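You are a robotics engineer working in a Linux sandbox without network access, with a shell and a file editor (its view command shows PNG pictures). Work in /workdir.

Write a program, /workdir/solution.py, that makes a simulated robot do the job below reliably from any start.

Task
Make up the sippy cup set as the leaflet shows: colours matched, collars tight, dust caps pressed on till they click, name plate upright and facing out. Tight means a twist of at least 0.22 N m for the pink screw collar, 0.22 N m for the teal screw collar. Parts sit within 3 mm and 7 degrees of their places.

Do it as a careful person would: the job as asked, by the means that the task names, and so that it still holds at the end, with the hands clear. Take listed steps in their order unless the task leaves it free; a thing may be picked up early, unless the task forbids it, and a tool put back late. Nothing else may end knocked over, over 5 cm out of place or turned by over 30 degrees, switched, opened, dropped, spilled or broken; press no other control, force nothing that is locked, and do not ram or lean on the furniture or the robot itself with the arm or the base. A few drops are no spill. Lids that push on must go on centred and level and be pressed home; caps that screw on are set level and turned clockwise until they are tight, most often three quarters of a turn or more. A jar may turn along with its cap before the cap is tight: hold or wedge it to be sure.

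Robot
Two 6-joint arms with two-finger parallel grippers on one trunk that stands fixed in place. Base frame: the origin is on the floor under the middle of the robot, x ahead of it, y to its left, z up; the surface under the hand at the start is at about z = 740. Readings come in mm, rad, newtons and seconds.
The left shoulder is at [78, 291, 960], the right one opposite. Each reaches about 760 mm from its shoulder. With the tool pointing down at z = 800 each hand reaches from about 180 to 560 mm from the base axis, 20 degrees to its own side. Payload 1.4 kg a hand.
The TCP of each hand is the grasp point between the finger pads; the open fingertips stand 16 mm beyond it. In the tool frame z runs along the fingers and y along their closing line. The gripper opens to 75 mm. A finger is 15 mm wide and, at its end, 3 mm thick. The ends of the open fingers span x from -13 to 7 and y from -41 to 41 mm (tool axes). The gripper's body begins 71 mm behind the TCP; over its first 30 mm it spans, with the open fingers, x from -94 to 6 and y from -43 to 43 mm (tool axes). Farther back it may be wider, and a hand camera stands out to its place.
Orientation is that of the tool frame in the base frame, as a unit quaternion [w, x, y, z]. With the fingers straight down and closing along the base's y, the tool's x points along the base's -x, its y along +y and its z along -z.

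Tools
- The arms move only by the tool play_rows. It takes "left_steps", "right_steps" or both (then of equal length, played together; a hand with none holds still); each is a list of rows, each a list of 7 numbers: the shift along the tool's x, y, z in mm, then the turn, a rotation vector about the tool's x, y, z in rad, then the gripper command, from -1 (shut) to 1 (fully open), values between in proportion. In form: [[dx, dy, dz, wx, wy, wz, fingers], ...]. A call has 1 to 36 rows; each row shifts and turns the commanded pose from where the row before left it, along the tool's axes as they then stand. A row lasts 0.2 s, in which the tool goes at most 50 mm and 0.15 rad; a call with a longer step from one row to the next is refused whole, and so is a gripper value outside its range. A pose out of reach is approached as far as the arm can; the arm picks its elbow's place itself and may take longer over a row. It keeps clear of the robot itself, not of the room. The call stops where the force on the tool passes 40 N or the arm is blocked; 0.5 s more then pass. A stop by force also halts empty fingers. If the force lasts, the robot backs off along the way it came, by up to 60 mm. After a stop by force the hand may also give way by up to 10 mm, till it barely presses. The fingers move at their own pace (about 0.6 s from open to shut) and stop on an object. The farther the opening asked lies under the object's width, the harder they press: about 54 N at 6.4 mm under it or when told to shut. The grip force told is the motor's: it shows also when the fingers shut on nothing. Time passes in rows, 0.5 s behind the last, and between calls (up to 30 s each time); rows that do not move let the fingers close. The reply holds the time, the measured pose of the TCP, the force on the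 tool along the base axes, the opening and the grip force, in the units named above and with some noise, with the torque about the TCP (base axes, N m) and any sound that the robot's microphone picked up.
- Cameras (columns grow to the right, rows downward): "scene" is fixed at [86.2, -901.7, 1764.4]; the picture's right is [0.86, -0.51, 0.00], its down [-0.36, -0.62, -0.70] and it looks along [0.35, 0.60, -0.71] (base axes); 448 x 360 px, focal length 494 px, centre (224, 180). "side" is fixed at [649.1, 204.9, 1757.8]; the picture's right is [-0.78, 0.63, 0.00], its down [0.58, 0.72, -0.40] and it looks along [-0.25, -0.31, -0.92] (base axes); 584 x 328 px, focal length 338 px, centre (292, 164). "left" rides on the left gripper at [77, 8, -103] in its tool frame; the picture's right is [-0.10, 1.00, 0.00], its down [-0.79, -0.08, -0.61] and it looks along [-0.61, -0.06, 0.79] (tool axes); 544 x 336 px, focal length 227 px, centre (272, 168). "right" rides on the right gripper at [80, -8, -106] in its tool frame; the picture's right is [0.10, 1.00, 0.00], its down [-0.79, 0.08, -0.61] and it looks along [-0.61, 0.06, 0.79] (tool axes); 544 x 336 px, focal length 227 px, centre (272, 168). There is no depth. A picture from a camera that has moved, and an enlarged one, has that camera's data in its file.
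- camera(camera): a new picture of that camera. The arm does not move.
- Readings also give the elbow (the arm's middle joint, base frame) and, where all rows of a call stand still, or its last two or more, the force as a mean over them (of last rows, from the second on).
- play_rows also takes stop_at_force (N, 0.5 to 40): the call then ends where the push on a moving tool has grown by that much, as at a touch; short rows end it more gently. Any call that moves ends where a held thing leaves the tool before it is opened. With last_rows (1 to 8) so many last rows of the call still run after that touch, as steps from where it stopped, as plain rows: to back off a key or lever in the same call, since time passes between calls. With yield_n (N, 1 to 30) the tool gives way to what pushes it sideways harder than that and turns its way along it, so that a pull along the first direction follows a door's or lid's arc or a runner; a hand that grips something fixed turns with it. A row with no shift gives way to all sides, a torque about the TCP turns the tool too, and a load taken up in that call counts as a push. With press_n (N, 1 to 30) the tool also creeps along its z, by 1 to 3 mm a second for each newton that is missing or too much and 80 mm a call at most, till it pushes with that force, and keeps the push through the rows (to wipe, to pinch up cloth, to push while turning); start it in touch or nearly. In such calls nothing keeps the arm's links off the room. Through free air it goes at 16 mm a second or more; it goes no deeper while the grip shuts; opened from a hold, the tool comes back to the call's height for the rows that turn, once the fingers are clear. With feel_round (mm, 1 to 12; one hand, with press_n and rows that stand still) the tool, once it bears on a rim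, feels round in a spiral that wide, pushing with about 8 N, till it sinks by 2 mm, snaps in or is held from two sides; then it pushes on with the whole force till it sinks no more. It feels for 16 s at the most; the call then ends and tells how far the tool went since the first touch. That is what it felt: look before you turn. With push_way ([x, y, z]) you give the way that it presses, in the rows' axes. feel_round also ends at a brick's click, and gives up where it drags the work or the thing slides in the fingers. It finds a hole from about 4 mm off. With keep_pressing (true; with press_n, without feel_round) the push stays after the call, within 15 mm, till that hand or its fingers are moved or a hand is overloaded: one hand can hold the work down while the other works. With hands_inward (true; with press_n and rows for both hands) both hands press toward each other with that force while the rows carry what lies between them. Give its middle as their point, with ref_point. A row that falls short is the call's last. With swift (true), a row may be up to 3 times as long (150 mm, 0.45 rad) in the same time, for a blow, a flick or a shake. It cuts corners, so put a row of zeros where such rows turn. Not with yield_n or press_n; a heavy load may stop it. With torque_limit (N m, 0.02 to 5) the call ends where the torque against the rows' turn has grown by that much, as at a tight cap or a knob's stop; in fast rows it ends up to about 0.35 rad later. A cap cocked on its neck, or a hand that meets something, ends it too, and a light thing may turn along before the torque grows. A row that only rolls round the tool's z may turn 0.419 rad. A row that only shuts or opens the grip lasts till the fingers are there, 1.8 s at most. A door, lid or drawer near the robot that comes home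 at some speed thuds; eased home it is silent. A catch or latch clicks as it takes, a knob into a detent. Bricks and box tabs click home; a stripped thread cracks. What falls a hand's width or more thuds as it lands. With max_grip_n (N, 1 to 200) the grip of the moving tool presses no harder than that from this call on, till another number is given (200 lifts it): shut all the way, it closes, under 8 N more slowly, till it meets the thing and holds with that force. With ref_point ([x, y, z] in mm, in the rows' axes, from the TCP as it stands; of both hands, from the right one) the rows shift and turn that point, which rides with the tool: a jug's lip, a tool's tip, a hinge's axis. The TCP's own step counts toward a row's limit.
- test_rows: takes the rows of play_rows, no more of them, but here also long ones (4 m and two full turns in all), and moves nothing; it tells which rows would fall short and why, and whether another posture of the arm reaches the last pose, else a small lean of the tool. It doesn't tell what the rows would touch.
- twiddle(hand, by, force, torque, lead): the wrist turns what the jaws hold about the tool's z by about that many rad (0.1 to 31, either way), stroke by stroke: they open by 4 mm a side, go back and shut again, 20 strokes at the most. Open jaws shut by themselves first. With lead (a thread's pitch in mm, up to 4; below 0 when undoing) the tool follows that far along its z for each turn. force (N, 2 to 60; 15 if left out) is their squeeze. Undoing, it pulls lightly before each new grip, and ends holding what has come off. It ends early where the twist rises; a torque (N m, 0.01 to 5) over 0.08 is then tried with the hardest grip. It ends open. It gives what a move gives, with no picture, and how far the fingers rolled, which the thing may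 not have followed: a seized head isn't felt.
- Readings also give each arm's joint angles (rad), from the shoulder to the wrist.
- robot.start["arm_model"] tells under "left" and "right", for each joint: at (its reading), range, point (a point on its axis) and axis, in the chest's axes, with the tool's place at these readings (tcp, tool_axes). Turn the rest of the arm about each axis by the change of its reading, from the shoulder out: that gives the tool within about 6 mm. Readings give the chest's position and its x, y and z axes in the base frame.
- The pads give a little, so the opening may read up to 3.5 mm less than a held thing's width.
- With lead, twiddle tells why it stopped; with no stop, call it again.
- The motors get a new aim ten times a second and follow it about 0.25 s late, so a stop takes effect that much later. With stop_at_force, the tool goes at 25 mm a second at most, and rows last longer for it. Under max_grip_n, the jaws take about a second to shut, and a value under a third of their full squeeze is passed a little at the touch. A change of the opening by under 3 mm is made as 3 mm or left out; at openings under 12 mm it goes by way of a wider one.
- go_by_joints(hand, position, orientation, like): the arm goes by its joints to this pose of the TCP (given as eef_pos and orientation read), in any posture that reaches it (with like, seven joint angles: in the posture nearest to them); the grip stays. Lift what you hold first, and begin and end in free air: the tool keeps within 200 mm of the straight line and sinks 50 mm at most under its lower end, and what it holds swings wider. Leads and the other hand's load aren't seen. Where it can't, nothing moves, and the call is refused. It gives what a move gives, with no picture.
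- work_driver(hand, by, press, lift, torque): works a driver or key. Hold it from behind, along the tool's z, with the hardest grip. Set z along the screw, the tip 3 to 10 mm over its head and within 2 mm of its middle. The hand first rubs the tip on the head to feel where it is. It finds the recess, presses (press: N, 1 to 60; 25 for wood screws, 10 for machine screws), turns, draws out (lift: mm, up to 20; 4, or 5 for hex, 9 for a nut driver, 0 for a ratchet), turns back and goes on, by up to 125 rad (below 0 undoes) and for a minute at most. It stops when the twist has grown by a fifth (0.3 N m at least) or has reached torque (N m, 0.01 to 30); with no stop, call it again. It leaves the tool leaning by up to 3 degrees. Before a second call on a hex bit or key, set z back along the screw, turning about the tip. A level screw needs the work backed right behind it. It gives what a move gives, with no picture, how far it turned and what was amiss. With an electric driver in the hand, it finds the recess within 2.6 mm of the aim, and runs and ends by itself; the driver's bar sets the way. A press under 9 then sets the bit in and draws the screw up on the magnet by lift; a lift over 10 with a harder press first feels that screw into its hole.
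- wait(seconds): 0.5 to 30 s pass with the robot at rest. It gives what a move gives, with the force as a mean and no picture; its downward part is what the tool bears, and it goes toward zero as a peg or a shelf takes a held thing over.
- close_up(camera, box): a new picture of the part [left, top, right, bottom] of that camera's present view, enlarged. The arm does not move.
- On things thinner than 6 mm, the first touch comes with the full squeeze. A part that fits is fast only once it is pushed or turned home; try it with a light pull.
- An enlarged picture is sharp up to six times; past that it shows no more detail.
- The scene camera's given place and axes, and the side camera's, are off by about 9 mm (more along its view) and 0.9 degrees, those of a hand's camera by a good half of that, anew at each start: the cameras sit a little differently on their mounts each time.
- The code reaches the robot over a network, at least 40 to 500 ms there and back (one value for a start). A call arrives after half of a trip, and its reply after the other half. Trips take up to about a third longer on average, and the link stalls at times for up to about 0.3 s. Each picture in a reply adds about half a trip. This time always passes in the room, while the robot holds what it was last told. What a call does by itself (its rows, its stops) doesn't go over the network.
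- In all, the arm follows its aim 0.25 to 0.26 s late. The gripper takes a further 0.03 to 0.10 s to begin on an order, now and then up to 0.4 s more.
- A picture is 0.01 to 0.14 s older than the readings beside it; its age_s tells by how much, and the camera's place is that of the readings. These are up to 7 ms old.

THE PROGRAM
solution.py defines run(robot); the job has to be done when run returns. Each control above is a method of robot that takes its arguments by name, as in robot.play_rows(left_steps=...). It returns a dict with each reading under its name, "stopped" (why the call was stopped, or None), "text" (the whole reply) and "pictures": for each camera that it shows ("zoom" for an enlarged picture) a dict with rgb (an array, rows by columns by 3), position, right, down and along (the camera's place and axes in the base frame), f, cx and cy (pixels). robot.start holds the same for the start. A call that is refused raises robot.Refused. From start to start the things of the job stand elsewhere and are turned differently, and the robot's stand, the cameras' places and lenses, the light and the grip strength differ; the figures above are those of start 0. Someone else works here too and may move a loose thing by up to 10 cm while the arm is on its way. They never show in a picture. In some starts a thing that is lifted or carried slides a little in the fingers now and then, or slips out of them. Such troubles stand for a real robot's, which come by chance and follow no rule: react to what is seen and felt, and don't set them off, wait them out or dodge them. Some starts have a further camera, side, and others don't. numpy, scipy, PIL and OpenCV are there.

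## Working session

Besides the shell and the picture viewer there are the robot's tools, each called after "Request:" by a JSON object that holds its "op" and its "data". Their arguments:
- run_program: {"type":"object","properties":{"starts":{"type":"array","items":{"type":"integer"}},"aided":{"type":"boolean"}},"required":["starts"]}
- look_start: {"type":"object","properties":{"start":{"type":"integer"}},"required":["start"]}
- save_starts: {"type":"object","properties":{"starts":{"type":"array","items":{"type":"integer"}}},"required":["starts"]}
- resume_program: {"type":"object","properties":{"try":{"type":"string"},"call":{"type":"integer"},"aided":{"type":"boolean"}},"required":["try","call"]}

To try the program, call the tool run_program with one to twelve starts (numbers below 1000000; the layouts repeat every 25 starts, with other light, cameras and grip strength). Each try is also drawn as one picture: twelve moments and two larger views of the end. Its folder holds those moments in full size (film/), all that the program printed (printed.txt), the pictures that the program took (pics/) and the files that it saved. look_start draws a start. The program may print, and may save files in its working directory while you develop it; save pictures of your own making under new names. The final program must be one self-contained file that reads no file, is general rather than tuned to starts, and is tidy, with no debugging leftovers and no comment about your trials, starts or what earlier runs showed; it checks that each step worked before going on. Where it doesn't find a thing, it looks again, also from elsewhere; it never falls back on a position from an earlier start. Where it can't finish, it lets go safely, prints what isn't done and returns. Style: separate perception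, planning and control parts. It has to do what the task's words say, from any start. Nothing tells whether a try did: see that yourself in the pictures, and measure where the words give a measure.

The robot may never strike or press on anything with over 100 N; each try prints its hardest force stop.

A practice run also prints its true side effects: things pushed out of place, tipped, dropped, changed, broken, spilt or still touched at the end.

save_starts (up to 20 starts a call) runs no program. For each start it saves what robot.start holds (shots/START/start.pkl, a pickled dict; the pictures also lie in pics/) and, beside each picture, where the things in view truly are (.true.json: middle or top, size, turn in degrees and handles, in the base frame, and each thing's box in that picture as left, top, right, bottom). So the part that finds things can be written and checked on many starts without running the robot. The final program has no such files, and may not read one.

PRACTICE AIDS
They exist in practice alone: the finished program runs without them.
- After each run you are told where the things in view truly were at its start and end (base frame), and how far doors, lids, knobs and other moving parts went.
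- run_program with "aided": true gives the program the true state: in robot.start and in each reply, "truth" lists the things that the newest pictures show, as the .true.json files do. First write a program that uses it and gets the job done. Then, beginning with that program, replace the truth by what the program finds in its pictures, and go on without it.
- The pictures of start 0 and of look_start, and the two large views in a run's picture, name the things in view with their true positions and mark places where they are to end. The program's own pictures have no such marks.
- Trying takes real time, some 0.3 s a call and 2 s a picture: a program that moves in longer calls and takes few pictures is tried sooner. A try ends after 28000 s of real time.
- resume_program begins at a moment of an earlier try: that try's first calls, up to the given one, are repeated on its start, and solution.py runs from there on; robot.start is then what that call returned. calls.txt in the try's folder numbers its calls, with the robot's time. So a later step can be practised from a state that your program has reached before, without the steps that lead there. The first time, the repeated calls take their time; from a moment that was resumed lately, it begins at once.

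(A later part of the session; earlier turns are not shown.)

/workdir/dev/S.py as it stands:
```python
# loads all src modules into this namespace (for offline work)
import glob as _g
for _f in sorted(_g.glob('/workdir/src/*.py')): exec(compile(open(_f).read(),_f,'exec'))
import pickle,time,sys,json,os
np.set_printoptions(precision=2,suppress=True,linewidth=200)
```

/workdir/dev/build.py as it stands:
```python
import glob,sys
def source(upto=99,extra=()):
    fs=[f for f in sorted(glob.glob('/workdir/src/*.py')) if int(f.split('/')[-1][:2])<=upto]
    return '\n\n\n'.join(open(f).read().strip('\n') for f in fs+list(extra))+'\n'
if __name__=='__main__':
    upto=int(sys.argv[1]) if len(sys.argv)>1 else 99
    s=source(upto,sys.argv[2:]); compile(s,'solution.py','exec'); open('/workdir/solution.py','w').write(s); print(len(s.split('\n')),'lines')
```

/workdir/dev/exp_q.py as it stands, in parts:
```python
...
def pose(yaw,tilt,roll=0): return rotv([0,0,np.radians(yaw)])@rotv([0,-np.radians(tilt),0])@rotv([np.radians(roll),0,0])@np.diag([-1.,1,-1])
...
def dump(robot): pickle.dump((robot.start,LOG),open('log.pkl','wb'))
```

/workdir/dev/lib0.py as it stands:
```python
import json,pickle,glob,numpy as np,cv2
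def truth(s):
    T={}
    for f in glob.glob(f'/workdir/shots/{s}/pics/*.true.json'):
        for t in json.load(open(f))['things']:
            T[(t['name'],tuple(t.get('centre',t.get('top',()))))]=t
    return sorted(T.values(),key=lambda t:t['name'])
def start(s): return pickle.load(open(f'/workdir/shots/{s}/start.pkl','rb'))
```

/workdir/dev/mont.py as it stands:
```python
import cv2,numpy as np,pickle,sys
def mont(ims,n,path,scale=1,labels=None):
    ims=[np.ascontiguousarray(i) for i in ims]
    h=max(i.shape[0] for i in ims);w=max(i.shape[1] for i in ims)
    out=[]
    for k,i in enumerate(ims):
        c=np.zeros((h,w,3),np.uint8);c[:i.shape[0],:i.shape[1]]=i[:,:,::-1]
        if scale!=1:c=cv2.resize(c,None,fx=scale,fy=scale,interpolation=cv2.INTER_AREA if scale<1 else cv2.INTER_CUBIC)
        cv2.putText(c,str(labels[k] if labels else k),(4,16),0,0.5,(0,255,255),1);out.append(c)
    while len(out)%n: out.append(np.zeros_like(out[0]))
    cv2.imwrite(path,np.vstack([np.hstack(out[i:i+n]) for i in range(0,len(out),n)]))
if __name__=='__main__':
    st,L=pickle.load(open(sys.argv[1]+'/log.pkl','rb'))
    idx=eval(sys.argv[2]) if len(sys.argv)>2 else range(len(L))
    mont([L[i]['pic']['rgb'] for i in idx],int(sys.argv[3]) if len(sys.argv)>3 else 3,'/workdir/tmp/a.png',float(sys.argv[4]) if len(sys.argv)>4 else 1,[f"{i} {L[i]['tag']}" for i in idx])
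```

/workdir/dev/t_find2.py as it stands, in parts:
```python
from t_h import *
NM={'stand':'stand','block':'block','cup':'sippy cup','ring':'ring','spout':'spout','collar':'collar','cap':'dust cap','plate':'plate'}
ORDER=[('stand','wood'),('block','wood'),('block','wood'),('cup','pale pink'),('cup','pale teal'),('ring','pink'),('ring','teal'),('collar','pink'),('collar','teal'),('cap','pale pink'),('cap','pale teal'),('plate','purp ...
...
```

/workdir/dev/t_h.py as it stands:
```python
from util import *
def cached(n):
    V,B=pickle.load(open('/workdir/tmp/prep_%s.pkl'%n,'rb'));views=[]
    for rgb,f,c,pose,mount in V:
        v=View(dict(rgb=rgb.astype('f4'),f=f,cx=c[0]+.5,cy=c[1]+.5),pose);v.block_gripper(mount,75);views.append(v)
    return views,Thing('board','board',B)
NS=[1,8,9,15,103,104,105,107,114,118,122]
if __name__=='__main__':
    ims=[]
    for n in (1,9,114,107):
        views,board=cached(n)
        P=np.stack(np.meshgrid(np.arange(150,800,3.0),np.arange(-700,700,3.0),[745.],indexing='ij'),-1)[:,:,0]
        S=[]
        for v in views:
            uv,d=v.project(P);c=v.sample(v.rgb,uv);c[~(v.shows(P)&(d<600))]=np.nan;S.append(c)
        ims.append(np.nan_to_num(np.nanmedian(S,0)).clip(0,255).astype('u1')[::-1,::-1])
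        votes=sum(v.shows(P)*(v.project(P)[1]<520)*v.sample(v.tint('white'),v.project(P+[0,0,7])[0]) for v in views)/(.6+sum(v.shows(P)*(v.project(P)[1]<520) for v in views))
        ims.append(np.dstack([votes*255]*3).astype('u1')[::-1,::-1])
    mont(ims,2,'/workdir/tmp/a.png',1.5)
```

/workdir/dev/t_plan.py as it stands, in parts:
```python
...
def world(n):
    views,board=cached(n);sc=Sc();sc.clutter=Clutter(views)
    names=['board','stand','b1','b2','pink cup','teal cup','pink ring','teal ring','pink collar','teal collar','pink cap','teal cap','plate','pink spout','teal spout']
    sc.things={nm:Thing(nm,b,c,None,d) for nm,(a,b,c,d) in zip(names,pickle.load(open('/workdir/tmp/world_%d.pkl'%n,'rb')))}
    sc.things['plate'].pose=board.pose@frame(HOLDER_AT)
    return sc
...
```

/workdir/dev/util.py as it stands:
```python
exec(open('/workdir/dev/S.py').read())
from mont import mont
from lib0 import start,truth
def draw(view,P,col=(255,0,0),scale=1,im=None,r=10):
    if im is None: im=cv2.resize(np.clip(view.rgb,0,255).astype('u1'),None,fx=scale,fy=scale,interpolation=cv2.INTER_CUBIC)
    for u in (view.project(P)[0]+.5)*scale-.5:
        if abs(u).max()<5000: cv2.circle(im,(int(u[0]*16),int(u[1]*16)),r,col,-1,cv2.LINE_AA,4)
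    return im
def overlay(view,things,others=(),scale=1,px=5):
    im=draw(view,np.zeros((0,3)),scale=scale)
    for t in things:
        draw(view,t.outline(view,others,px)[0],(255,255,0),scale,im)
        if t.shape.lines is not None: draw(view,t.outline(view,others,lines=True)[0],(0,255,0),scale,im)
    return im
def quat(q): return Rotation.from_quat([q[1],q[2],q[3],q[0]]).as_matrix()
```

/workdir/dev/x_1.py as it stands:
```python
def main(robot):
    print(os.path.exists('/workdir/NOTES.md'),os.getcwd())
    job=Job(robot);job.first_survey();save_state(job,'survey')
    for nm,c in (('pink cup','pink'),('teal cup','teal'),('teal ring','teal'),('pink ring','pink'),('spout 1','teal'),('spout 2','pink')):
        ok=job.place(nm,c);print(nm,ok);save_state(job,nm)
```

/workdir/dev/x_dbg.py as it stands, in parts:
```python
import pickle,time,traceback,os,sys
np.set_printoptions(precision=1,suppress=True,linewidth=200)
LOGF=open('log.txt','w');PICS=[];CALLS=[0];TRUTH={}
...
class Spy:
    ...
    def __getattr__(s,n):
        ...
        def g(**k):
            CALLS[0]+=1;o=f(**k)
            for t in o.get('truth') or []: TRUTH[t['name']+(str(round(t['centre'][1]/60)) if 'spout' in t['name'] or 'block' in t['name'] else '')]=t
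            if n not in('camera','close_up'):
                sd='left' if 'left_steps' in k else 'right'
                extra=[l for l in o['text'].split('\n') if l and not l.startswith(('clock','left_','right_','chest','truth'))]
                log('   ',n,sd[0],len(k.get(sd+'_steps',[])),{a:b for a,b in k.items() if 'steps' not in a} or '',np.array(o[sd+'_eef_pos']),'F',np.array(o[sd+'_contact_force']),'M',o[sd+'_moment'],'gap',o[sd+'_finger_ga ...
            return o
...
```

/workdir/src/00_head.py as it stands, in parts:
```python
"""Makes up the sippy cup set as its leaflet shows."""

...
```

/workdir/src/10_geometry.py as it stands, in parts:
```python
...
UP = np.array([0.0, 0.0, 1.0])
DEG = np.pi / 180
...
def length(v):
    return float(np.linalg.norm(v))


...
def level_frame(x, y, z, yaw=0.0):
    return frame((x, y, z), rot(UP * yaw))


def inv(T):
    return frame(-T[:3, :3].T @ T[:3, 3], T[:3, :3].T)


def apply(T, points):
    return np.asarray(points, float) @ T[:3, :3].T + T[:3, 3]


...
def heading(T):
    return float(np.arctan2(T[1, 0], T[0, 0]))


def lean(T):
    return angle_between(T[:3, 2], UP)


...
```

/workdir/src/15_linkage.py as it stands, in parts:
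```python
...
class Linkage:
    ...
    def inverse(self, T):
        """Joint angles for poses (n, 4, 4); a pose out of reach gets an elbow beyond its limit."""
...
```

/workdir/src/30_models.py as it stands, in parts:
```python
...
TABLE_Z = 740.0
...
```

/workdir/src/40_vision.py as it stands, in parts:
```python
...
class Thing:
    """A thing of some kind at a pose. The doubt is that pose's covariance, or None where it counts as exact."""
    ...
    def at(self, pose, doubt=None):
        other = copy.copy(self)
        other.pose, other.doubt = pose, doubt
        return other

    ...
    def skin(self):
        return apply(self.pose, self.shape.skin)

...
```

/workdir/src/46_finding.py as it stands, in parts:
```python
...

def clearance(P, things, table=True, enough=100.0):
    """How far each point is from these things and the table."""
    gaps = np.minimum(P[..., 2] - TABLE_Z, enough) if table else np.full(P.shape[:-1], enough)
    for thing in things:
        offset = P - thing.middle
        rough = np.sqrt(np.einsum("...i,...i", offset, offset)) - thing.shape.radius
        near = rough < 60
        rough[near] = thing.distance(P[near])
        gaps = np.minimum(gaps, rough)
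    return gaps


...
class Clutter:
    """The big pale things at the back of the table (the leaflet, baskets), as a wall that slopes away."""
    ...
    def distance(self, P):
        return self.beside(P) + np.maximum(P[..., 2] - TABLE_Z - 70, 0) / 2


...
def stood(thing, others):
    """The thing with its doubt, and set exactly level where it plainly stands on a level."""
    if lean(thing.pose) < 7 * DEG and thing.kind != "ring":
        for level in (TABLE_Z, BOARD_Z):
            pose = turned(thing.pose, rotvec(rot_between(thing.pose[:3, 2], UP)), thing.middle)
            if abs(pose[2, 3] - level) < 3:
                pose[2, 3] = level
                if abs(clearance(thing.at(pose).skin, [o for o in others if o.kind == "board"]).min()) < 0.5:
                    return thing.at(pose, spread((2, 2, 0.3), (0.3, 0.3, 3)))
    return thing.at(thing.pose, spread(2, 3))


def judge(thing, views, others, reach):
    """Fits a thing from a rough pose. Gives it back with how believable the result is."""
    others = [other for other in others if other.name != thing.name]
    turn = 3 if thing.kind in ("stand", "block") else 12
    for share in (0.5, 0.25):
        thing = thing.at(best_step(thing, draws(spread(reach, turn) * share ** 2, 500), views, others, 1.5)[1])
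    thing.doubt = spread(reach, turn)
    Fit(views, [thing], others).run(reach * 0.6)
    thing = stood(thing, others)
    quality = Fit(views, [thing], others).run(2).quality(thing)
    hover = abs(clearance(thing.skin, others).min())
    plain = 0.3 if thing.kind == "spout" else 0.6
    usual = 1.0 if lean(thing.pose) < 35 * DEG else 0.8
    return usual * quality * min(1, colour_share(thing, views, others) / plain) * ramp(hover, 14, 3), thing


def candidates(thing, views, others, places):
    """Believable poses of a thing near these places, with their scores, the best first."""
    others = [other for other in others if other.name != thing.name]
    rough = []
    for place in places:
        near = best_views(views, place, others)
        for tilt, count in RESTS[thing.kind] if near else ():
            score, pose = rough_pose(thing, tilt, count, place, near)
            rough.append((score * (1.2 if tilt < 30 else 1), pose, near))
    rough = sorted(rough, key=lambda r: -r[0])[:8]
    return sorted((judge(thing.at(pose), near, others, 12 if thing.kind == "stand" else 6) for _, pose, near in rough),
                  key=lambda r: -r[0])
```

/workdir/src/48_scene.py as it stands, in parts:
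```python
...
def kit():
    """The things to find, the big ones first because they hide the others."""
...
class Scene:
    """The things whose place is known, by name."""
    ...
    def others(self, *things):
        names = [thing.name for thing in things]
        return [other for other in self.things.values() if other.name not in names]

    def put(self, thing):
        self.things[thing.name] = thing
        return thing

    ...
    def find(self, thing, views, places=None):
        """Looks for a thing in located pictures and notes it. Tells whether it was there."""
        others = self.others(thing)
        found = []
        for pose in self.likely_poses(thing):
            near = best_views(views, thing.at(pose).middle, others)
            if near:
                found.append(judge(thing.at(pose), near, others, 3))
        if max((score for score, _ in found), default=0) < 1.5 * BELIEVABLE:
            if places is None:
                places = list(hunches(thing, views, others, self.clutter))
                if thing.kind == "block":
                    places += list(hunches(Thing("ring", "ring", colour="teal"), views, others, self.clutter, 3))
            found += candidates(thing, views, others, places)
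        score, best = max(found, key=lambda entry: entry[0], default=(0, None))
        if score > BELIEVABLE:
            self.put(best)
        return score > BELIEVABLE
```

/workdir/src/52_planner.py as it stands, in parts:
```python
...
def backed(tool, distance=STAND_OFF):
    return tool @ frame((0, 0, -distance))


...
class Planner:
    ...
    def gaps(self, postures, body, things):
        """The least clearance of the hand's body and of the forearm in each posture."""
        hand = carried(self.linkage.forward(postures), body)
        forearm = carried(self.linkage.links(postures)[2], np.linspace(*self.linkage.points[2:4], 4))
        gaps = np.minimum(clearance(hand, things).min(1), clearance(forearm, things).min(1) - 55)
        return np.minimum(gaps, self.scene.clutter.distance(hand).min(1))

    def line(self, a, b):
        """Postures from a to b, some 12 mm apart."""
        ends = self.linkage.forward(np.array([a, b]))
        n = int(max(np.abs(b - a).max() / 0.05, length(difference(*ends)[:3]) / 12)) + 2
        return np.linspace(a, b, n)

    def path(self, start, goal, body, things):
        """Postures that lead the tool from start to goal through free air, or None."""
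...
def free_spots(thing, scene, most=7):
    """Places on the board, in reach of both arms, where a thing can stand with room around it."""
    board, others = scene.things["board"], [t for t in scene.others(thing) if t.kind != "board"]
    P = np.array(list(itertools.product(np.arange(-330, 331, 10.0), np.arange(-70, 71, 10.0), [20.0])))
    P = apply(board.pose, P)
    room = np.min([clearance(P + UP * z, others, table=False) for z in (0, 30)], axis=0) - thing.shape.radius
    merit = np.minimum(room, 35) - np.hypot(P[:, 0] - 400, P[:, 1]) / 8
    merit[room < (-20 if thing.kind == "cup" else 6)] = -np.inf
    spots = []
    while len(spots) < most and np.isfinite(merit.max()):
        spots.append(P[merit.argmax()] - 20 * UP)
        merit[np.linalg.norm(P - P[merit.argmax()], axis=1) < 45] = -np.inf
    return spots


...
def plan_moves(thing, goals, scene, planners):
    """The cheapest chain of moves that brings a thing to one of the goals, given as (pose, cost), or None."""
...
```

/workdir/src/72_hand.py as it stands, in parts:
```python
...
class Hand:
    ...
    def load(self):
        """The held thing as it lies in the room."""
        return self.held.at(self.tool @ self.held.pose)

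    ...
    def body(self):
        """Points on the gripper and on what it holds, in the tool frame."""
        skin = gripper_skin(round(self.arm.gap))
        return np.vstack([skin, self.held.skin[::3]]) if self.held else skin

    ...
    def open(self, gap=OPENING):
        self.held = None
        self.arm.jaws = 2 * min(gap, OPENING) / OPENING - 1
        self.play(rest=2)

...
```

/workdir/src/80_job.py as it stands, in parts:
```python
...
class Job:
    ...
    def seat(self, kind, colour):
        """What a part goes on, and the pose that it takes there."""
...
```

```bash
cd /workdir && grep -v play_rows runs/013_start0/log.txt | cut -c1-220 | head -60; tail -32 runs/013_start0/log.txt | cut -c1-260 | head -20; cat > dev/st.py <<'E'
from util import *
class R: pass
def loadst(run,tag):
    S=pickle.load(open(f'/workdir/runs/{run}/state_{tag}.pkl','rb'));r=R();r.start=pickle.load(open(f'/workdir/runs/{run}/start.pkl','rb'));job=Job(r)
    job.scene.things={a[0]:Thing(*a) for a in S['things']};job.scene.clutter.outside=S['clutter']
    for s,h in job.hands.items():
        d=S['hands'][s];c=h.calibration;h.balance=d['balance'];c.told_mount=d['told'];c.mount=d['mount'];c.sights=d['sights'];c.solver=d['solver'];c.weights=d['weights'];h.fix=d['fix'];h.arm.aim=h.arm.reading=d['aim']
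    return job
E
cd dev; python3 - <<'E'
from st import *
job=loadst('013_start0','survey');h=job.hands['right'];t=job.scene.things['pink cup']
M=plan_moves(t,[(job.seat('cup','pink')[1],0)],job.scene,job.planners);g=backed(t.pose@M[0].grasp.tool);P=h.planner
e=P.linkage.inverse(np.array([h.tool,g]));print(e,P.gaps(e,h.body(),job.scene.others()))
print(P.gaps(P.line(*e),h.body(),job.scene.others()))
E
```

```text
[0] > travel ('right', array([ 230., -430., 1000.]))
[1] > travel ('left', array([305., 250., 980.]))
[3] > travel ('left', array([305., 430., 980.]))
[5] > travel ('left', array([440., 420., 975.]))
[7] > travel ('left', array([440., 250., 975.]))
[9] > travel ('left', array([430.,  70., 975.]))
[11] > travel ('left', array([305.,  70., 980.]))
[13] > travel ('left', array([ 230.,  430., 1000.]))
[14] > travel ('right', array([ 305., -250.,  980.]))
[16] > travel ('right', array([ 305., -430.,  980.]))
[18] > travel ('right', array([ 440., -420.,  975.]))
[20] > travel ('right', array([ 440., -250.,  975.]))
[22] > travel ('right', array([430., -70., 975.]))
[24] > travel ('right', array([305., -70., 980.]))
[26] find stand True [ 485.6 -305.1  749.3] 0
[26] find block 1 True [372.5 197.5 748.9] 0
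[26] find block 2 True [372.4  49.2 748.9] 0
[26] find pink cup True [ 459.6 -113.   749.1] 0
[26] find teal cup True [492.5 -15.  749.1] 0
[26] find pink ring True [313.5 237.5 743.5] 6
[26] find teal ring True [373.1  49.5 752.2] 1
[26] find pink collar True [372.8 -70.  749.2] 0
[26] find teal collar True [ 350.8 -141.1  749.2] 0
[26] find pink cap True [553.2  98.7 747.4] 16
[26] find teal cap True [ 376.7 -266.   749.1] 0
[26] find spout 1 True [428.2 295.8 740.1] 0
[26] find spout 2 True [428.2 295.8 740.1] 0
[26] find plate True [ 372.4 -372.1  752.6] 17
[26] STATE survey
[26] > take ('right', 'pink cup', (52, 28), 0, array([ 459.6, -113. ,  749.1]), 0)
[27] > travel ('right', array([ 457.2, -136.4,  862.6]))
[27] !  travel there is no free way
[27] !  take there is no free way
[27] > take ('right', 'pink cup', (52, 28), 0, array([ 459.6, -113. ,  749.1]), 0)
[28] > travel ('right', array([ 457.2, -136.4,  862.6]))
[28] !  travel there is no free way
[28] !  take there is no free way
[28] > take ('right', 'pink cup', (52, 28), 0, array([ 459.6, -113. ,  749.1]), 0)
[29] > travel ('right', array([ 457.2, -136.4,  862.6]))
[29] !  travel there is no free way
[29] !  take there is no free way
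[29] > take ('right', 'pink cup', (52, 28), 0, array([ 459.6, -113. ,  749.1]), 0)
[30] > travel ('right', array([ 457.2, -136.4,  862.6]))
[30] !  travel there is no free way
[30] !  take there is no free way
[30] > take ('right', 'pink cup', (52, 28), 0, array([ 459.6, -113. ,  749.1]), 0)
[31] > travel ('right', array([ 457.2, -136.4,  862.6]))
[31] !  travel there is no free way
[31] !  take there is no free way
[31] > take ('right', 'pink cup', (52, 28), 0, array([ 459.6, -113. ,  749.1]), 0)
[32] > travel ('right', array([ 457.2, -136.4,  862.6]))
[32] !  travel there is no free way
[32] !  take there is no free way
[32] STATE pink cup
[32] > take ('right', 'teal cup', (52, 21), 0, array([492.5, -15. , 749.1]), 0)
[33] > travel ('right', array([479.1, -27.3, 865.2]))
[33] !  travel there is no free way
[33] !  take there is no free way
[33] > take ('right', 'teal cup', (52, 21), 0, array([492.5, -15. , 749.1]), 0)
[34] > travel ('right', array([479.1, -27.3, 865.2]))
[60]     play_rows l 2  [423.9 291.8 782.4] F [ 3.4  1.3 -1.4] M [-0.04, 0.02, -0.04] gap 42.9 0.0  left joints allow a turn about the tool's z of: [0.873, -3.316]
[61]     play_rows l 2  [424.6 292.7 783.8] F [ 1.6 -0.6 -3.3] M [0.0, -0.06, -0.01] gap 42.9 0.0  left joints allow a turn about the tool's z of: [0.873, -3.316]
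[62]     play_rows l 2  [424.6 292.7 783.6] F [-0.8 -0.5 -0.3] M [-0.02, 0.0, -0.04] gap 42.9 0.1  left joints allow a turn about the tool's z of: [0.873, -3.316]
[63]     play_rows l 2  [424.6 292.7 783.6] F [-0.7  0.2 -1.4] M [0.0, 0.02, 0.0] gap 42.9 0.1  left joints allow a turn about the tool's z of: [0.873, -3.316]
[65] look l spout 1 0.54 dtool [-0.1 -0.7  0.1 -0.1  0.  -0.2] dtarget [-0.2  0.3  0.1 -0.2 -0.1 -0. ] [427.7 296.4 740.4] held None
[66]     play_rows l 2  [428.4 288.  772.2] F [-1.7  0.8  1.2] M [-0.06, -0.01, -0.04] gap 42.9 0.0  left joints allow a turn about the tool's z of: [1.047, -3.316]
[67]     play_rows l 2  [427.  289.5 771.1] F [0.4 0.5 0.3] M [-0.01, 0.01, -0.02] gap 42.9 0.1  left joints allow a turn about the tool's z of: [0.873, -3.316]
[68]     play_rows l 3 {'max_grip_n': 10} [427.  289.3 770.9] F [-0.9 -0.7  2. ] M [0.01, 0.03, -0.01] gap 22.0 13.3  left joints allow a turn about the tool's z of: [0.873, -3.316]
[69]     play_rows l 3  [426.2 289.1 787.8] F [ 0.2 -0.3 -3. ] M [-0.01, -0.02, 0.01] gap 22.0 14.2  left joints allow a turn about the tool's z of: [0.873, -3.316]
[70]     play_rows l 2  [427.3 289.3 791.4] F [ 0.4  0.3 -3.5] M [0.03, -0.04, 0.0] gap 22.0 14.1  left joints allow a turn about the tool's z of: [0.873, -3.316]
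[72] look l None 0.00 dtool [-0.3  0.6 -0.1 -0.   0.1 -0. ] dtarget None None held (np.float64(0.48), array([-0.4, -0. ,  0.1, -0.1,  0.1,  0. ]))
[72] > travel ('left', array([489.8, -10. , 902.2]))
[72] !  travel there is no free way
[72] Traceback (most recent call last):
  File "solution.py", line 1917, in run
    try: main(robot)
         ~~~~^^^^^^^
  File "solution.py", line 1926, in main
    ok=job.place(nm,c);print(nm,ok);save_state(job,nm)
  File "solution.py", line 1831, in place
[[ 0.72  0.38  1.36  1.37  1.63  0.57]
 [ 0.31  0.56  1.59  0.8   1.12 -1.14]] [41.39  6.57]
[41.39 37.1  32.83 28.58 24.35 20.16 15.99 11.86  7.76 21.34 18.27 15.23 12.22  9.24  6.3  40.39 38.4  36.43 34.5  32.59 30.71 28.86 27.04 21.68 17.01 12.94  8.42  5.37  2.46  0.25 -1.   -0.25  3.
  7.5   7.92  6.57]
```

```bash
cd /workdir && python3 - <<'E'
s=open('src/46_finding.py').read()
s=s.replace('near = rough < 60','near = rough < enough')
s=s.replace('def clearance(P, things, table=True, enough=100.0):\n    """How far each point is from these things and the table."""','def clearance(P, things, table=True, enough=50.0):\n    """How far each point is from these things and the table, up to enough."""')
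s=s.replace('''        rough[near] = thing.distance(P[near])
        gaps = np.minimum(gaps, rough)
''','''        if near.any():
            gaps[near] = np.minimum(gaps[near], thing.distance(P[near]))
''').replace('''        rough = np.sqrt(np.einsum("...i,...i", offset, offset)) - thing.shape.radius
        near = rough < enough
''','''        near = np.einsum("...i,...i", offset, offset) < (thing.shape.radius + enough) ** 2
''')
s=s.replace('def judge(thing, views, others, reach):','def judge(thing, views, others, reach, turn):')
s=s.replace('''    turn = 3 if thing.kind in ("stand", "block") else 12
''','')
s=s.replace('''    hover = abs(clearance(thing.skin, others).min())
''','''    if any(other.kind == thing.kind and length(other.middle - thing.middle) < 20 for other in others):
        return 0.0, thing
    hover = max(clearance(thing.skin, others).min(), TABLE_Z - thing.skin[:, 2].min())
''')
s=s.replace('''    return sorted((judge(thing.at(pose), near, others, 12 if thing.kind == "stand" else 6) for _, pose, near in rough),
                  key=lambda r: -r[0])''','''    reach, turn = {"stand": (12, 3), "block": (6, 3)}.get(thing.kind, (6, 12))
    return sorted((judge(thing.at(pose), near, others, reach, turn) for _, pose, near in rough), key=lambda r: -r[0])''')
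s=s.replace('''plain = 0.3 if thing.kind == "spout" else 0.6''','''plain = 0.3 if thing.kind in ("spout", "plate") else 0.6''')
s=s.replace('''                if abs(clearance(thing.at(pose).skin, [o for o in others if o.kind == "board"]).min()) < 0.5:
''','''                gap = clearance(thing.at(pose).skin, [o for o in others if o.kind == "board"]).min()
                if abs(gap) < 0.5 or thing.kind == "plate":
''')
open('src/46_finding.py','w').write(s)
s=open('src/48_scene.py').read()
s=s.replace('near, others, 3))','near, others, 2.5, 2))')
open('src/48_scene.py','w').write(s)
s=open('src/52_planner.py').read()
s=s.replace('clearance(forearm, things).min(1) - 55','clearance(forearm, things, enough=100).min(1) - 55')
s=s.replace('clearance(P + UP * z, others, table=False)','clearance(P + UP * z, others, False, 100)')
open('src/52_planner.py','w').write(s)
s=open('dev/x_dbg.py').read()
s=s.replace("'chest','truth'))]","'chest','truth','left joints','right joints'))]")
open('dev/x_dbg.py','w').write(s)
s=open('dev/x_1.py').read()
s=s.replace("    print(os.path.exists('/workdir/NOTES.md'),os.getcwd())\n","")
open('dev/x_1.py','w').write(s)
E
cat > dev/t_find3.py <<'E'
from t_h import *
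NM={'stand':'stand','block':'block','cup':'sippy cup','ring':'ring','spout':'spout','collar':'collar','cap':'dust cap','plate':'plate'}
for n in NS[int(sys.argv[1])::2]:
    views,board=cached(n);T=truth(n%25);b=[t['centre'] for t in T if 'board' in t['name']] or [[493,-125]]
    W=level_frame(*b[0][:2],749,-90*DEG)@inv(board.pose);o=str(n);t0=time.time();sc=Scene();sc.put(board);sc.clutter=Clutter(views)
    for th in kit():
        k,c=th.kind,th.colour
        if not sc.find(th,views): o+=f' | {th.name} NONE';continue
        t=sc.things[th.name];m=apply(W,apply(t.pose,[0,0,27]) if k=='ring' else t.middle)
        e=min(((length(m-x['centre']),x.get('tilt',0)) for x in T if NM[k] in x['name'] and 'leaf' not in x['name'] and (c[-4:] not in('pink','teal') or c[-4:] in x['name'])),default=(-1,0))
        if e[0]>3 or abs(lean(t.pose)/DEG-e[1])>5: o+=f' | {th.name} e{e[0]:.0f} t{lean(t.pose)/DEG:.0f}/{e[1]}'
    print(o,'plate',heading(sc.things['plate'].pose)/DEG if 'plate' in sc.things else None,'T%.0f'%(time.time()-t0),flush=True)
    pickle.dump([(t.name,t.kind,t.pose,t.doubt,t.colour) for t in sc.others()],open('/workdir/tmp/world_%d.pkl'%n,'wb'))
E
python3 dev/build.py 99 dev/x_dbg.py dev/x_1.py; cd dev; export OMP_NUM_THREADS=1 OPENBLAS_NUM_THREADS=1; (python3 t_find3.py 0 & python3 t_find3.py 1; wait)
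```

```text
1927 lines
1 | pink cap e1 t6/0 plate -91.30721241890794 T28
8 plate -88.17449218744608 T31
9 | pink cap e1 t6/0 plate -88.11986381951891 T36
15 | plate NONE plate None T41
103 | plate e4 t3/0 plate -89.57782978271274 T36
104 | block 2 e150 t2/0 | spout 2 e3 t0/0 plate -92.63560075273028 T36
105 | pink cap e1 t7/0 | teal cap e4 t14/0 plate -88.6714303623141 T40
107 plate -91.66306830744041 T33
114 | block 2 e308 t0/0 | teal cap e3 t9/0 plate -91.19375453446213 T34
118 plate -89.88042613810676 T35
122 plate -89.90947731253489 T31
```

Request:
{"op": "run_program", "data": {"starts": [0]}}

```text
start 0: the program ran to its end; ended at 322 s after 260 calls; force stops 0; side effects: cups handles pink is still touched; picture: runs/014_start0/film.png
truly, at the start (base frame, mm): bamboo gift stand middle [486.0, -315.0, 762.0], turned -90.0 degrees; pink sippy cup middle [460.0, -123.0, 804.0], turned -122.0 degrees; pink handle ring middle [311.0, 226.0, 770.0], turned 11.0 degrees; drinking spout middle [428.0, 285.0, 758.0], turned 126.0 degrees; teal sippy cup middle [493.0, -25.0, 804.0], turned -90.0 degrees; teal handle ring middle [373.0, 39.0, 779.0], turned -90.0 degrees; drinking spout middle [562.0, 231.0, 762.0], turned -21.0 degrees; name plate middle [365.0, -385.0, 772.0], turned -90.0 degrees; pink screw collar middle [373.0, -80.0, 759.0], turned 90.0 degrees; pink dust cap middle [558.0, 89.0, 763.0], turned 143.0 degrees; teal screw collar middle [351.0, -151.0, 759.0], turned 4.0 degrees; teal dust cap middle [377.0, -276.0, 766.0], turned 78.0 degrees; wooden block middle [373.0, 187.0, 776.0], turned -90.0 degrees; wooden block middle [373.0, 39.0, 776.0], turned -90.0 degrees; black kit board middle [435.0, -115.0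, 751.0], turned -90.0 degrees
truly, at the end (base frame, mm): bamboo gift stand middle [486.0, -315.0, 762.0], turned -90.0 degrees; pink sippy cup middle [494.0, -248.0, 816.0], turned -124.0 degrees; pink handle ring middle [310.0, 228.0, 801.0], turned 12.0 degrees; drinking spout middle [428.0, 285.0, 758.0], turned 126.0 degrees; teal sippy cup middle [493.0, -384.0, 816.0], turned -129.0 degrees; teal handle ring middle [494.0, -384.0, 829.0], turned -92.0 degrees; drinking spout middle [562.0, 231.0, 762.0], turned -21.0 degrees; name plate middle [365.0, -385.0, 772.0], turned -90.0 degrees; pink screw collar middle [373.0, -80.0, 759.0], turned 90.0 degrees; pink dust cap middle [559.0, 89.0, 763.0], turned 143.0 degrees; teal screw collar middle [351.0, -151.0, 759.0], turned 4.0 degrees; teal dust cap middle [377.0, -276.0, 766.0], turned 78.0 degrees; wooden block middle [373.0, 187.0, 776.0], turned -90.0 degrees; wooden block middle [373.0, 39.0, 776.0], turned -90.0 degrees; black kit board middle [435.0, -115.0, 751.0], turned -90.0 degrees; towel basket middle [635.0, 490.0, 775.0], turned -90.0 degrees
pink cup True
teal cup True
teal ring True
the pink ring cannot be set down as it is held
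Traceback (most recent call last):
  File "solution.py", line 1918, in run
    try: main(robot)
         ~~~~^^^^^^^
  File "solution.py", line 1926, in main
    ok=job.place(nm,c);print(nm,ok);save_state(job,nm)
  File "solution.py", line 1832, in place
    seat = hand.bring(anchor, move.pose)
  File "solution.py", line 1727, in bring
    raise Mishap(f"the {self.held.name} cannot be set down as it is held")
<run_path>.Mishap: the pink ring cannot be set down as it is held
```

```bash
cd /workdir && cat > dev/show.py <<'E'
import sys,glob,cv2,numpy as np
sys.path.insert(0,'/workdir/dev')
from mont import mont
r=glob.glob('/workdir/runs/%s*'%sys.argv[1])[0];a,b=int(sys.argv[2]),int(sys.argv[3]);sc=float(sys.argv[4]) if len(sys.argv)>4 else .75
F=[f for f in sorted(glob.glob(r+'/dbg/*.jpg')) if a<=int(f[-8:-4])<=b]
mont([cv2.imread(f)[:,:,::-1] for f in F],int(1650/544/sc),'/workdir/tmp/a.png',sc,['']*len(F))
E
sed -i 's/np.set_printoptions(precision=1,suppress=True,linewidth=200)/np.set_printoptions(precision=1,suppress=True,linewidth=200,legacy="1.25")/' dev/x_dbg.py
awk '/STATE survey/{f=1} f' runs/014_start0/log.txt | sed 's/array//g; s/np.float64//g; s/  */ /g; s/ left joints allow.*//; s/ right joints allow.*//; s/play_rows //' | cut -c1-200 | head -95; python3 dev/show.py 014 0 999 0.6
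```

```text
[26] STATE survey
[26] > take ('right', 'pink cup', (52, 28), 0, ([ 459.7, -113.1, 749. ]), 0)
[27] r 2 [305.7 -69.4 979.6] F [ 0.7 1.1 -0.5] M [-0.04, -0.04, 0.03] gap 75.0 0.1 
[27] > travel ('right', ([ 452.3, -135.5, 862.5]))
[28] r 21 [ 458.1 -134.5 865.4] F [-5.1 -0.7 0.7] M [0.04, 0.04, 0.0] gap 75.0 0.0 
[29] r 2 [ 459.9 -134.3 865.2] F [-4.1 -1. -0.1] M [0.0, 0.04, 0.04] gap 75.0 0.1 
[31] look r pink cup 0.64 dtool [ 6.4 5.6 0.4 -0.3 0.3 0.3] dtarget [ 0.4 -0.9 0.9 -0. 0.3 -1.9] [ 460.1 -114. 749.9] held None
[32] r 4 [ 459.6 -123.8 835.2] F [-3.1 -1.4 2.1] M [0.02, 0.05, 0.05] gap 75.0 0.0 
[33] r 2 [ 460.2 -124.5 832.3] F [-5.1 -1.1 0.6] M [-0.02, 0.03, 0.03] gap 75.0 0.0 
[34] r 2 [ 461.9 -124.9 832.8] F [-4.6 -1.1 0.2] M [0.04, 0.0, 0.02] gap 75.0 0.1 
[35] r 2 [ 461.9 -124.9 832.9] F [-3.3 -1.1 0.7] M [0.03, 0.01, 0.0] gap 75.0 0.1 
[36] r 2 [ 462. -124.3 832.5] F [-4.8 -1.9 0.5] M [0.0, -0.02, 0.06] gap 75.0 0.1 
[38] look r pink cup 0.59 dtool [ 1.6 -0.9 -0.5 -0.2 0.1 0. ] dtarget [-0.2 -0.3 0.2 -0.2 -0. -6.1] [ 459.9 -114.3 750.1] held None
[39] r 2 [ 461.5 -116.5 821. ] F [-0.1 -0.4 2.5] M [0.03, 0.04, 0.04] gap 75.0 0.1 
[40] r 2 [ 463. -118.1 820. ] F [-3.6 -1.6 0.4] M [0.03, 0.04, 0.02] gap 75.0 0.1 
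[41] r 3 {'max_grip_n': 25} [ 462.5 -118.5 819.8] F [ 0.5 -0.1 0. ] M [-0.01, 0.07, -0.02] gap 57.6 21.3 
[42] r 3 [ 461.3 -120. 841.4] F [ 0.3 1.2 -3.2] M [0.02, -0.02, 0.0] gap 57.6 21.1 
[43] r 2 [ 462.4 -118.5 845. ] F [-3.3 -2.1 -2.6] M [0.08, -0.02, 0.01] gap 57.6 20.8 
[45] look r None 0.00 dtool [ 1. -1.4 -1.3 -0.1 0.1 -0. ] dtarget None None held ((0.64), ([-0.6, 0.7, -1.3, -0.8, -0.3, -0.4]))
[45] > travel ('right', ([ 492.6, -236.8, 852.8]))
[46] r 9 [ 493.8 -243. 857.1] F [-0.4 0.6 0.3] M [-0.06, 0.01, -0.07] gap 57.6 21.1 
[47] r 2 [ 495.7 -244.5 852.8] F [-4.6 -0.2 -1.7] M [-0.02, 0.04, -0.02] gap 57.6 21.5 
[47] > line_up (25, 1.5)
[49] look r stand 0.72 dtool [ 1.2 -0.1 -1.4 -0. 0.2 0.3] dtarget [ 0. -0.6 0.1 0.2 0.5 0. ] [ 485.7 -305.7 749.4] held ((0.61), ([-0., 0., 0., -0., 0., 0.]))
[50] r 2 [ 496.3 -245.8 853.7] F [-4.4 1. -1. ] M [-0.08, -0.02, -0.05] gap 57.6 21.5 
[51] r 2 [ 496.4 -246.8 854.2] F [-3.2 0.3 -2.1] M [-0.03, -0.01, -0.05] gap 57.6 21.3 
[53] look r stand 0.75 dtool [ 1.1 -1. -1.5 -0. 0. 0.1] dtarget [-0.1 -0.2 0. -0. 0.3 0. ] [ 485.6 -306. 749.4] held ((0.59), ([-0., 0., 0., -0., 0., 0.]))
[53] > lower (17, 'miss', ([-1. , 0.7, -6.6, -0.1, 0.3, 0. ]))
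[54] r 2 [ 495.6 -246.8 852.6] F [-1.7 0.3 0.3] M [-0.04, 0.02, -0.02] gap 57.6 21.3 
[55] r 2 [ 496.6 -247.1 849.4] F [-1.3 0. 0.6] M [-0.02, 0.06, -0.04] gap 57.6 21.0 
[56] r 2 [ 498.6 -247.1 846.1] F [-5.4 0.2 -2.1] M [0.02, -0.01, -0.03] gap 57.6 21.4 
[56] > line_up (17, 0.6)
[58] look r stand 0.76 dtool [ 1.2 -1.3 -0.6 0.1 0.1 0.2] dtarget [ 0.1 0. 0. -0.1 0.1 0. ] [ 485.8 -305.9 749.4] held ((0.61), ([-0., 0., 0., 0., -0., 0.]))
[59] r 2 [ 495. -245.1 845.2] F [ 5.2 -0.2 -2.2] M [0.01, 0.03, 0.03] gap 57.6 20.9 
[60] r 2 [ 497.2 -247.1 846.6] F [ 4. 0.2 -1.7] M [0.01, 0.01, 0.01] gap 57.6 21.7 
[61] r 2 [ 496.9 -247.2 846.5] F [ 5.1 0.9 -1.9] M [-0.01, 0.03, -0.02] gap 57.6 21.7 
[63] look r stand 0.75 dtool [ 1. -1. -1.6 0. 0.1 0.1] dtarget [-0. 0.1 -0. -0.1 0.1 0. ] [ 485.7 -305.8 749.4] held ((0.61), ([-0., -0., -0., -0., 0., 0.]))
[64] r 2 [ 495.2 -244.5 847.9] F [ 5.6 -0.9 -1.5] M [0.02, 0.04, 0.0] gap 57.6 21.6 
[65] r 2 [ 495.7 -246.5 847.8] F [-1.8 0.3 -2.1] M [0.0, 0.03, 0.0] gap 57.6 21.0 
[66] r 2 [ 496.5 -246.5 848.1] F [-4.9 0.4 -1. ] M [-0.01, 0.0, -0.06] gap 57.6 20.7 
[67] r 2 [ 498.7 -246.1 846.3] F [-7.1 0.4 -0.7] M [0.03, -0.07, -0.02] gap 57.6 20.9 
[68] r 2 [ 498.7 -246.1 846.5] F [0.3 0.5 0.3] M [-0.01, -0.01, 0.01] gap 57.6 21.1 
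[70] look r stand 0.78 dtool [ 1.5 -2. -0.7 0.1 -0.1 -0.1] dtarget [-0.1 0.1 -0. -0. 0.1 -0. ] [ 485.7 -305.7 749.4] held ((0.6), ([-0., -0., 0., 0., -0., 0.]))
[71] r 2 [ 494.2 -245.7 845.5] F [ 6.1 -0.5 -1.9] M [0.01, 0.03, -0.01] gap 57.6 21.0 
[72] r 2 [ 497. -245.3 848.5] F [-3.7 0.1 -2. ] M [0.0, -0.09, 0.05] gap 57.6 21.7 
[73] r 2 [ 496.3 -245.6 847.6] F [ 1.6 -0.9 -0.5] M [0.01, -0.01, 0.05] gap 57.6 21.1 
[74] r 2 [ 496.2 -245.6 847.5] F [ 1.9 -1. -0.1] M [0.06, 0.02, 0.0] gap 57.6 21.0 
[75] r 2 [ 495.6 -245.9 846.7] F [ 0.8 -0.4 -0.1] M [0.06, 0.02, -0.01] gap 57.6 21.4 
[77] look r stand 0.75 dtool [ 1.2 -1.6 -0.8 -0.1 0.1 0.1] dtarget [ 0.1 0.1 0. -0. -0. 0. ] [ 485.8 -305.7 749.4] held ((0.6), ([-0. , -0.1, 0. , 0. , -0. , -0. ]))
[78] r 2 [ 495.7 -244.8 846.7] F [-2.1 -0.4 0. ] M [0.04, 0.06, 0.01] gap 57.6 21.7 
[79] r 2 [ 497.5 -245. 845.4] F [-5.9 -0.3 -1.1] M [0.04, -0.01, 0.03] gap 57.6 20.8 
[80] r 2 [ 496. -246.6 843.9] F [ 6.8 1.1 -2.5] M [-0.03, 0.05, -0.02] gap 57.6 21.1 
[81] r 2 [ 496.4 -245.8 845. ] F [ 4.4 -0.5 -2.8] M [0.0, 0.02, 0.03] gap 57.6 20.8 
[82] r 2 [ 496.4 -246.1 846.7] F [ 2.9 0.3 -3.1] M [0.0, -0.06, 0.02] gap 57.6 20.7 
[82] > lower (0.5, 'miss', ([ -0.2, 0.5, -16.9, -0. , 0.2, 0.2]))
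[83] r 2 [ 497.1 -244.3 845.4] F [-6. -0.7 -0.8] M [0.04, -0.04, 0.03] gap 57.6 21.2 
[84] r 2 [ 496.1 -244.6 844. ] F [-0.3 -1.1 1. ] M [0.02, 0.01, 0.04] gap 57.6 21.1 
[85] r 2 [ 496.6 -245.1 840.7] F [-1.8 -0.5 1.6] M [0.0, -0.02, -0.02] gap 57.6 21.2 
[86] r 2 [ 496.5 -244.8 837.6] F [-0.9 -1.1 0.6] M [0.03, 0.03, -0.01] gap 57.6 21.4 
[87] r 2 [ 496. -245.3 835. ] F [0.8 0. 0.9] M [0.04, 0.03, 0.0] gap 57.6 21.3 
[88] r 2 [ 496.8 -244.7 832.8] F [-1.9 -0.8 0.8] M [0.04, 0.03, 0.01] gap 57.6 21.6 
[89] r 2 [ 496.7 -246.1 830.3] F [-0.4 0.6 3.4] M [-0.08, 0.05, -0.05] gap 57.4 20.1 
[90] r 2 [ 496.6 -245.7 829.6] F [ 4.7 -1. 6.1] M [-0.12, 0.18, -0.03] gap 57.4 20.5 
[92] look r stand 0.70 dtool [ 1. -0.2 0. 0.1 -0.1 0.2] dtarget [-0.1 -0.2 -0.1 -0. 0. -0.1] [ 485.6 -305.9 749.3] held ((0.5), ([ 0.7, -0.4, -0.7, 0.3, 0.4, -0.2]))
[92] > let_go ('miss', ([-1.1, 0.7, -0.8, 0.1, 0.3, -0.3]))
[93] r 2 [ 497.6 -245.2 829. ] F [-0.3 -0.2 2.8] M [0.06, 0.04, 0.0] gap 75.0 0.1 
[94] r 5 [ 487.2 -266.8 868.1] F [-0.2 0.7 -2.3] M [-0.06, 0.0, -0.03] gap 75.0 0.0 
[95] r 2 [ 488.6 -267.5 873. ] F [-0.3 1.2 -1.7] M [-0.03, 0.02, -0.02] gap 75.0 0.1 
[97] look r pink cup 0.59 dtool [ 0.5 -0.8 -2. 0. 0.2 0.1] dtarget [ 0.8 -0.1 0.6 0.2 -0.3 -0. ] [ 493.7 -237.9 760.6] held None
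[97] STATE pink cup
[97] > take ('right', 'teal cup', (52, 28), 0, ([492.5, -14.9, 749.2]), 0)
[98] r 2 [ 488.8 -267.5 873.2] F [ 0.7 -0.7 -1.5] M [-0.03, -0.03, -0.05] gap 75.0 0.0 
[98] > travel ('right', ([490.7, -38.5, 862.7]))
[99] r 18 [491. -39.8 866. ] F [-6.1 -3. 0. ] M [0.04, 0.03, -0.01] gap 75.0 0.1 
[100] r 2 [493.9 -44.6 865.7] F [-6.3 -2.8 -0.6] M [-0.04, 0.04, 0.0] gap 75.0 0.1 
[101] r 2 [493. -43.3 865.5] F [3.6 1.8 0.3] M [0.02, 0.02, 0.04] gap 75.0 0.0 
[103] look r teal cup 0.61 dtool [ 1.3 -1.7 -0.8 0.1 0.1 0. ] dtarget [ 0.8 -0.9 0.5 -0.1 0.2 -1.7] [493.3 -15.8 749.6] held None
[104] r 4 [492.4 -25.2 836.4] F [2.2 0.3 1.5] M [0.01, 0.06, 0.03] gap 75.0 0.1 
[105] r 2 [494.1 -25.5 832.9] F [-8.7 -3.4 0.4] M [0.01, -0.01, 0.03] gap 75.0 0.1 
[106] r 2 [495.2 -25.2 834.3] F [-6.7 -2.9 -0.4] M [0.06, -0.02, 0.01] gap 75.0 0.0 
[107] r 2 [495.8 -26.3 834.5] F [1.5 0.5 1.4] M [0.05, -0.01, -0.01] gap 75.0 0.1 
[108] r 2 [494.7 -25.9 834. ] F [1.8 1.1 1.1] M [0.02, 0.01, -0.01] gap 75.0 0.1 
[110] look r teal cup 0.57 dtool [ 1.6 -0.6 -0.9 -0.1 0.1 0.1] dtarget [ 0.1 -0.2 0.1 -0.2 -0. -1.9] [493.4 -16. 749.7] held None
[111] r 2 [492.9 -18.4 823.6] F [ 0. -0.7 2. ] M [0.01, 0.02, 0.04] gap 75.0 0.0 
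[112] r 2 [494.7 -19.5 820.7] F [-5.8 -3.1 0.5] M [0.0, 0.03, -0.02] gap 75.0 0.0 
[113] r 2 [496.3 -19.4 819.2] F [-6.4 -2.7 -0.9] M [-0.01, -0.02, -0.03] gap 75.0 0.0 
[114] r 2 [497.4 -19.3 820.9] F [-4.8 -1.5 -1. ] M [0.0, -0.02, -0.01] gap 75.0 0.0 
[115] r 2 [495.5 -19.5 820.8] F [-3. -0.7 -1.6] M [0.03, 0.02, -0.02] gap 75.0 0.0 
[116] r 3 {'max_grip_n': 25} [495.4 -19.3 821.3] F [-6.5 -2.9 -0.4] M [0.02, -0.02, 0.0] gap 57.4 21.8 
[117] r 3 [494. -20.8 843. ] F [-0.3 0. -3.6] M [0.02, -0.02, 0.01] gap 57.4 21.5 
[118] r 2 [494.9 -19.9 846.1] F [-1.6 -0.6 -2.3] M [0.02, -0.03, 0.03] gap 57.4 21.5 
[120] look r None 0.00 dtool [ 1.4 -1.2 -1.4 0.1 0.1 0.2] dtarget None None held ((0.61), ([-2. , -0.1, -1.3, 1.7, -0.3, 2.8]))
[120] > travel ('right', ([ 492.9, -374.6, 852.3]))
[121] r 25 [ 495.2 -383.6 860.6] F [-0.9 -1. 2.1] M [0.04, 0.02, -0.02] gap 57.4 21.7 
[122] r 2 [ 494. -389.2 852.5] F [-3.5 1.8 -0.9] M [-0.01, 0.06, -0.01] gap 57.4 21.9 
```

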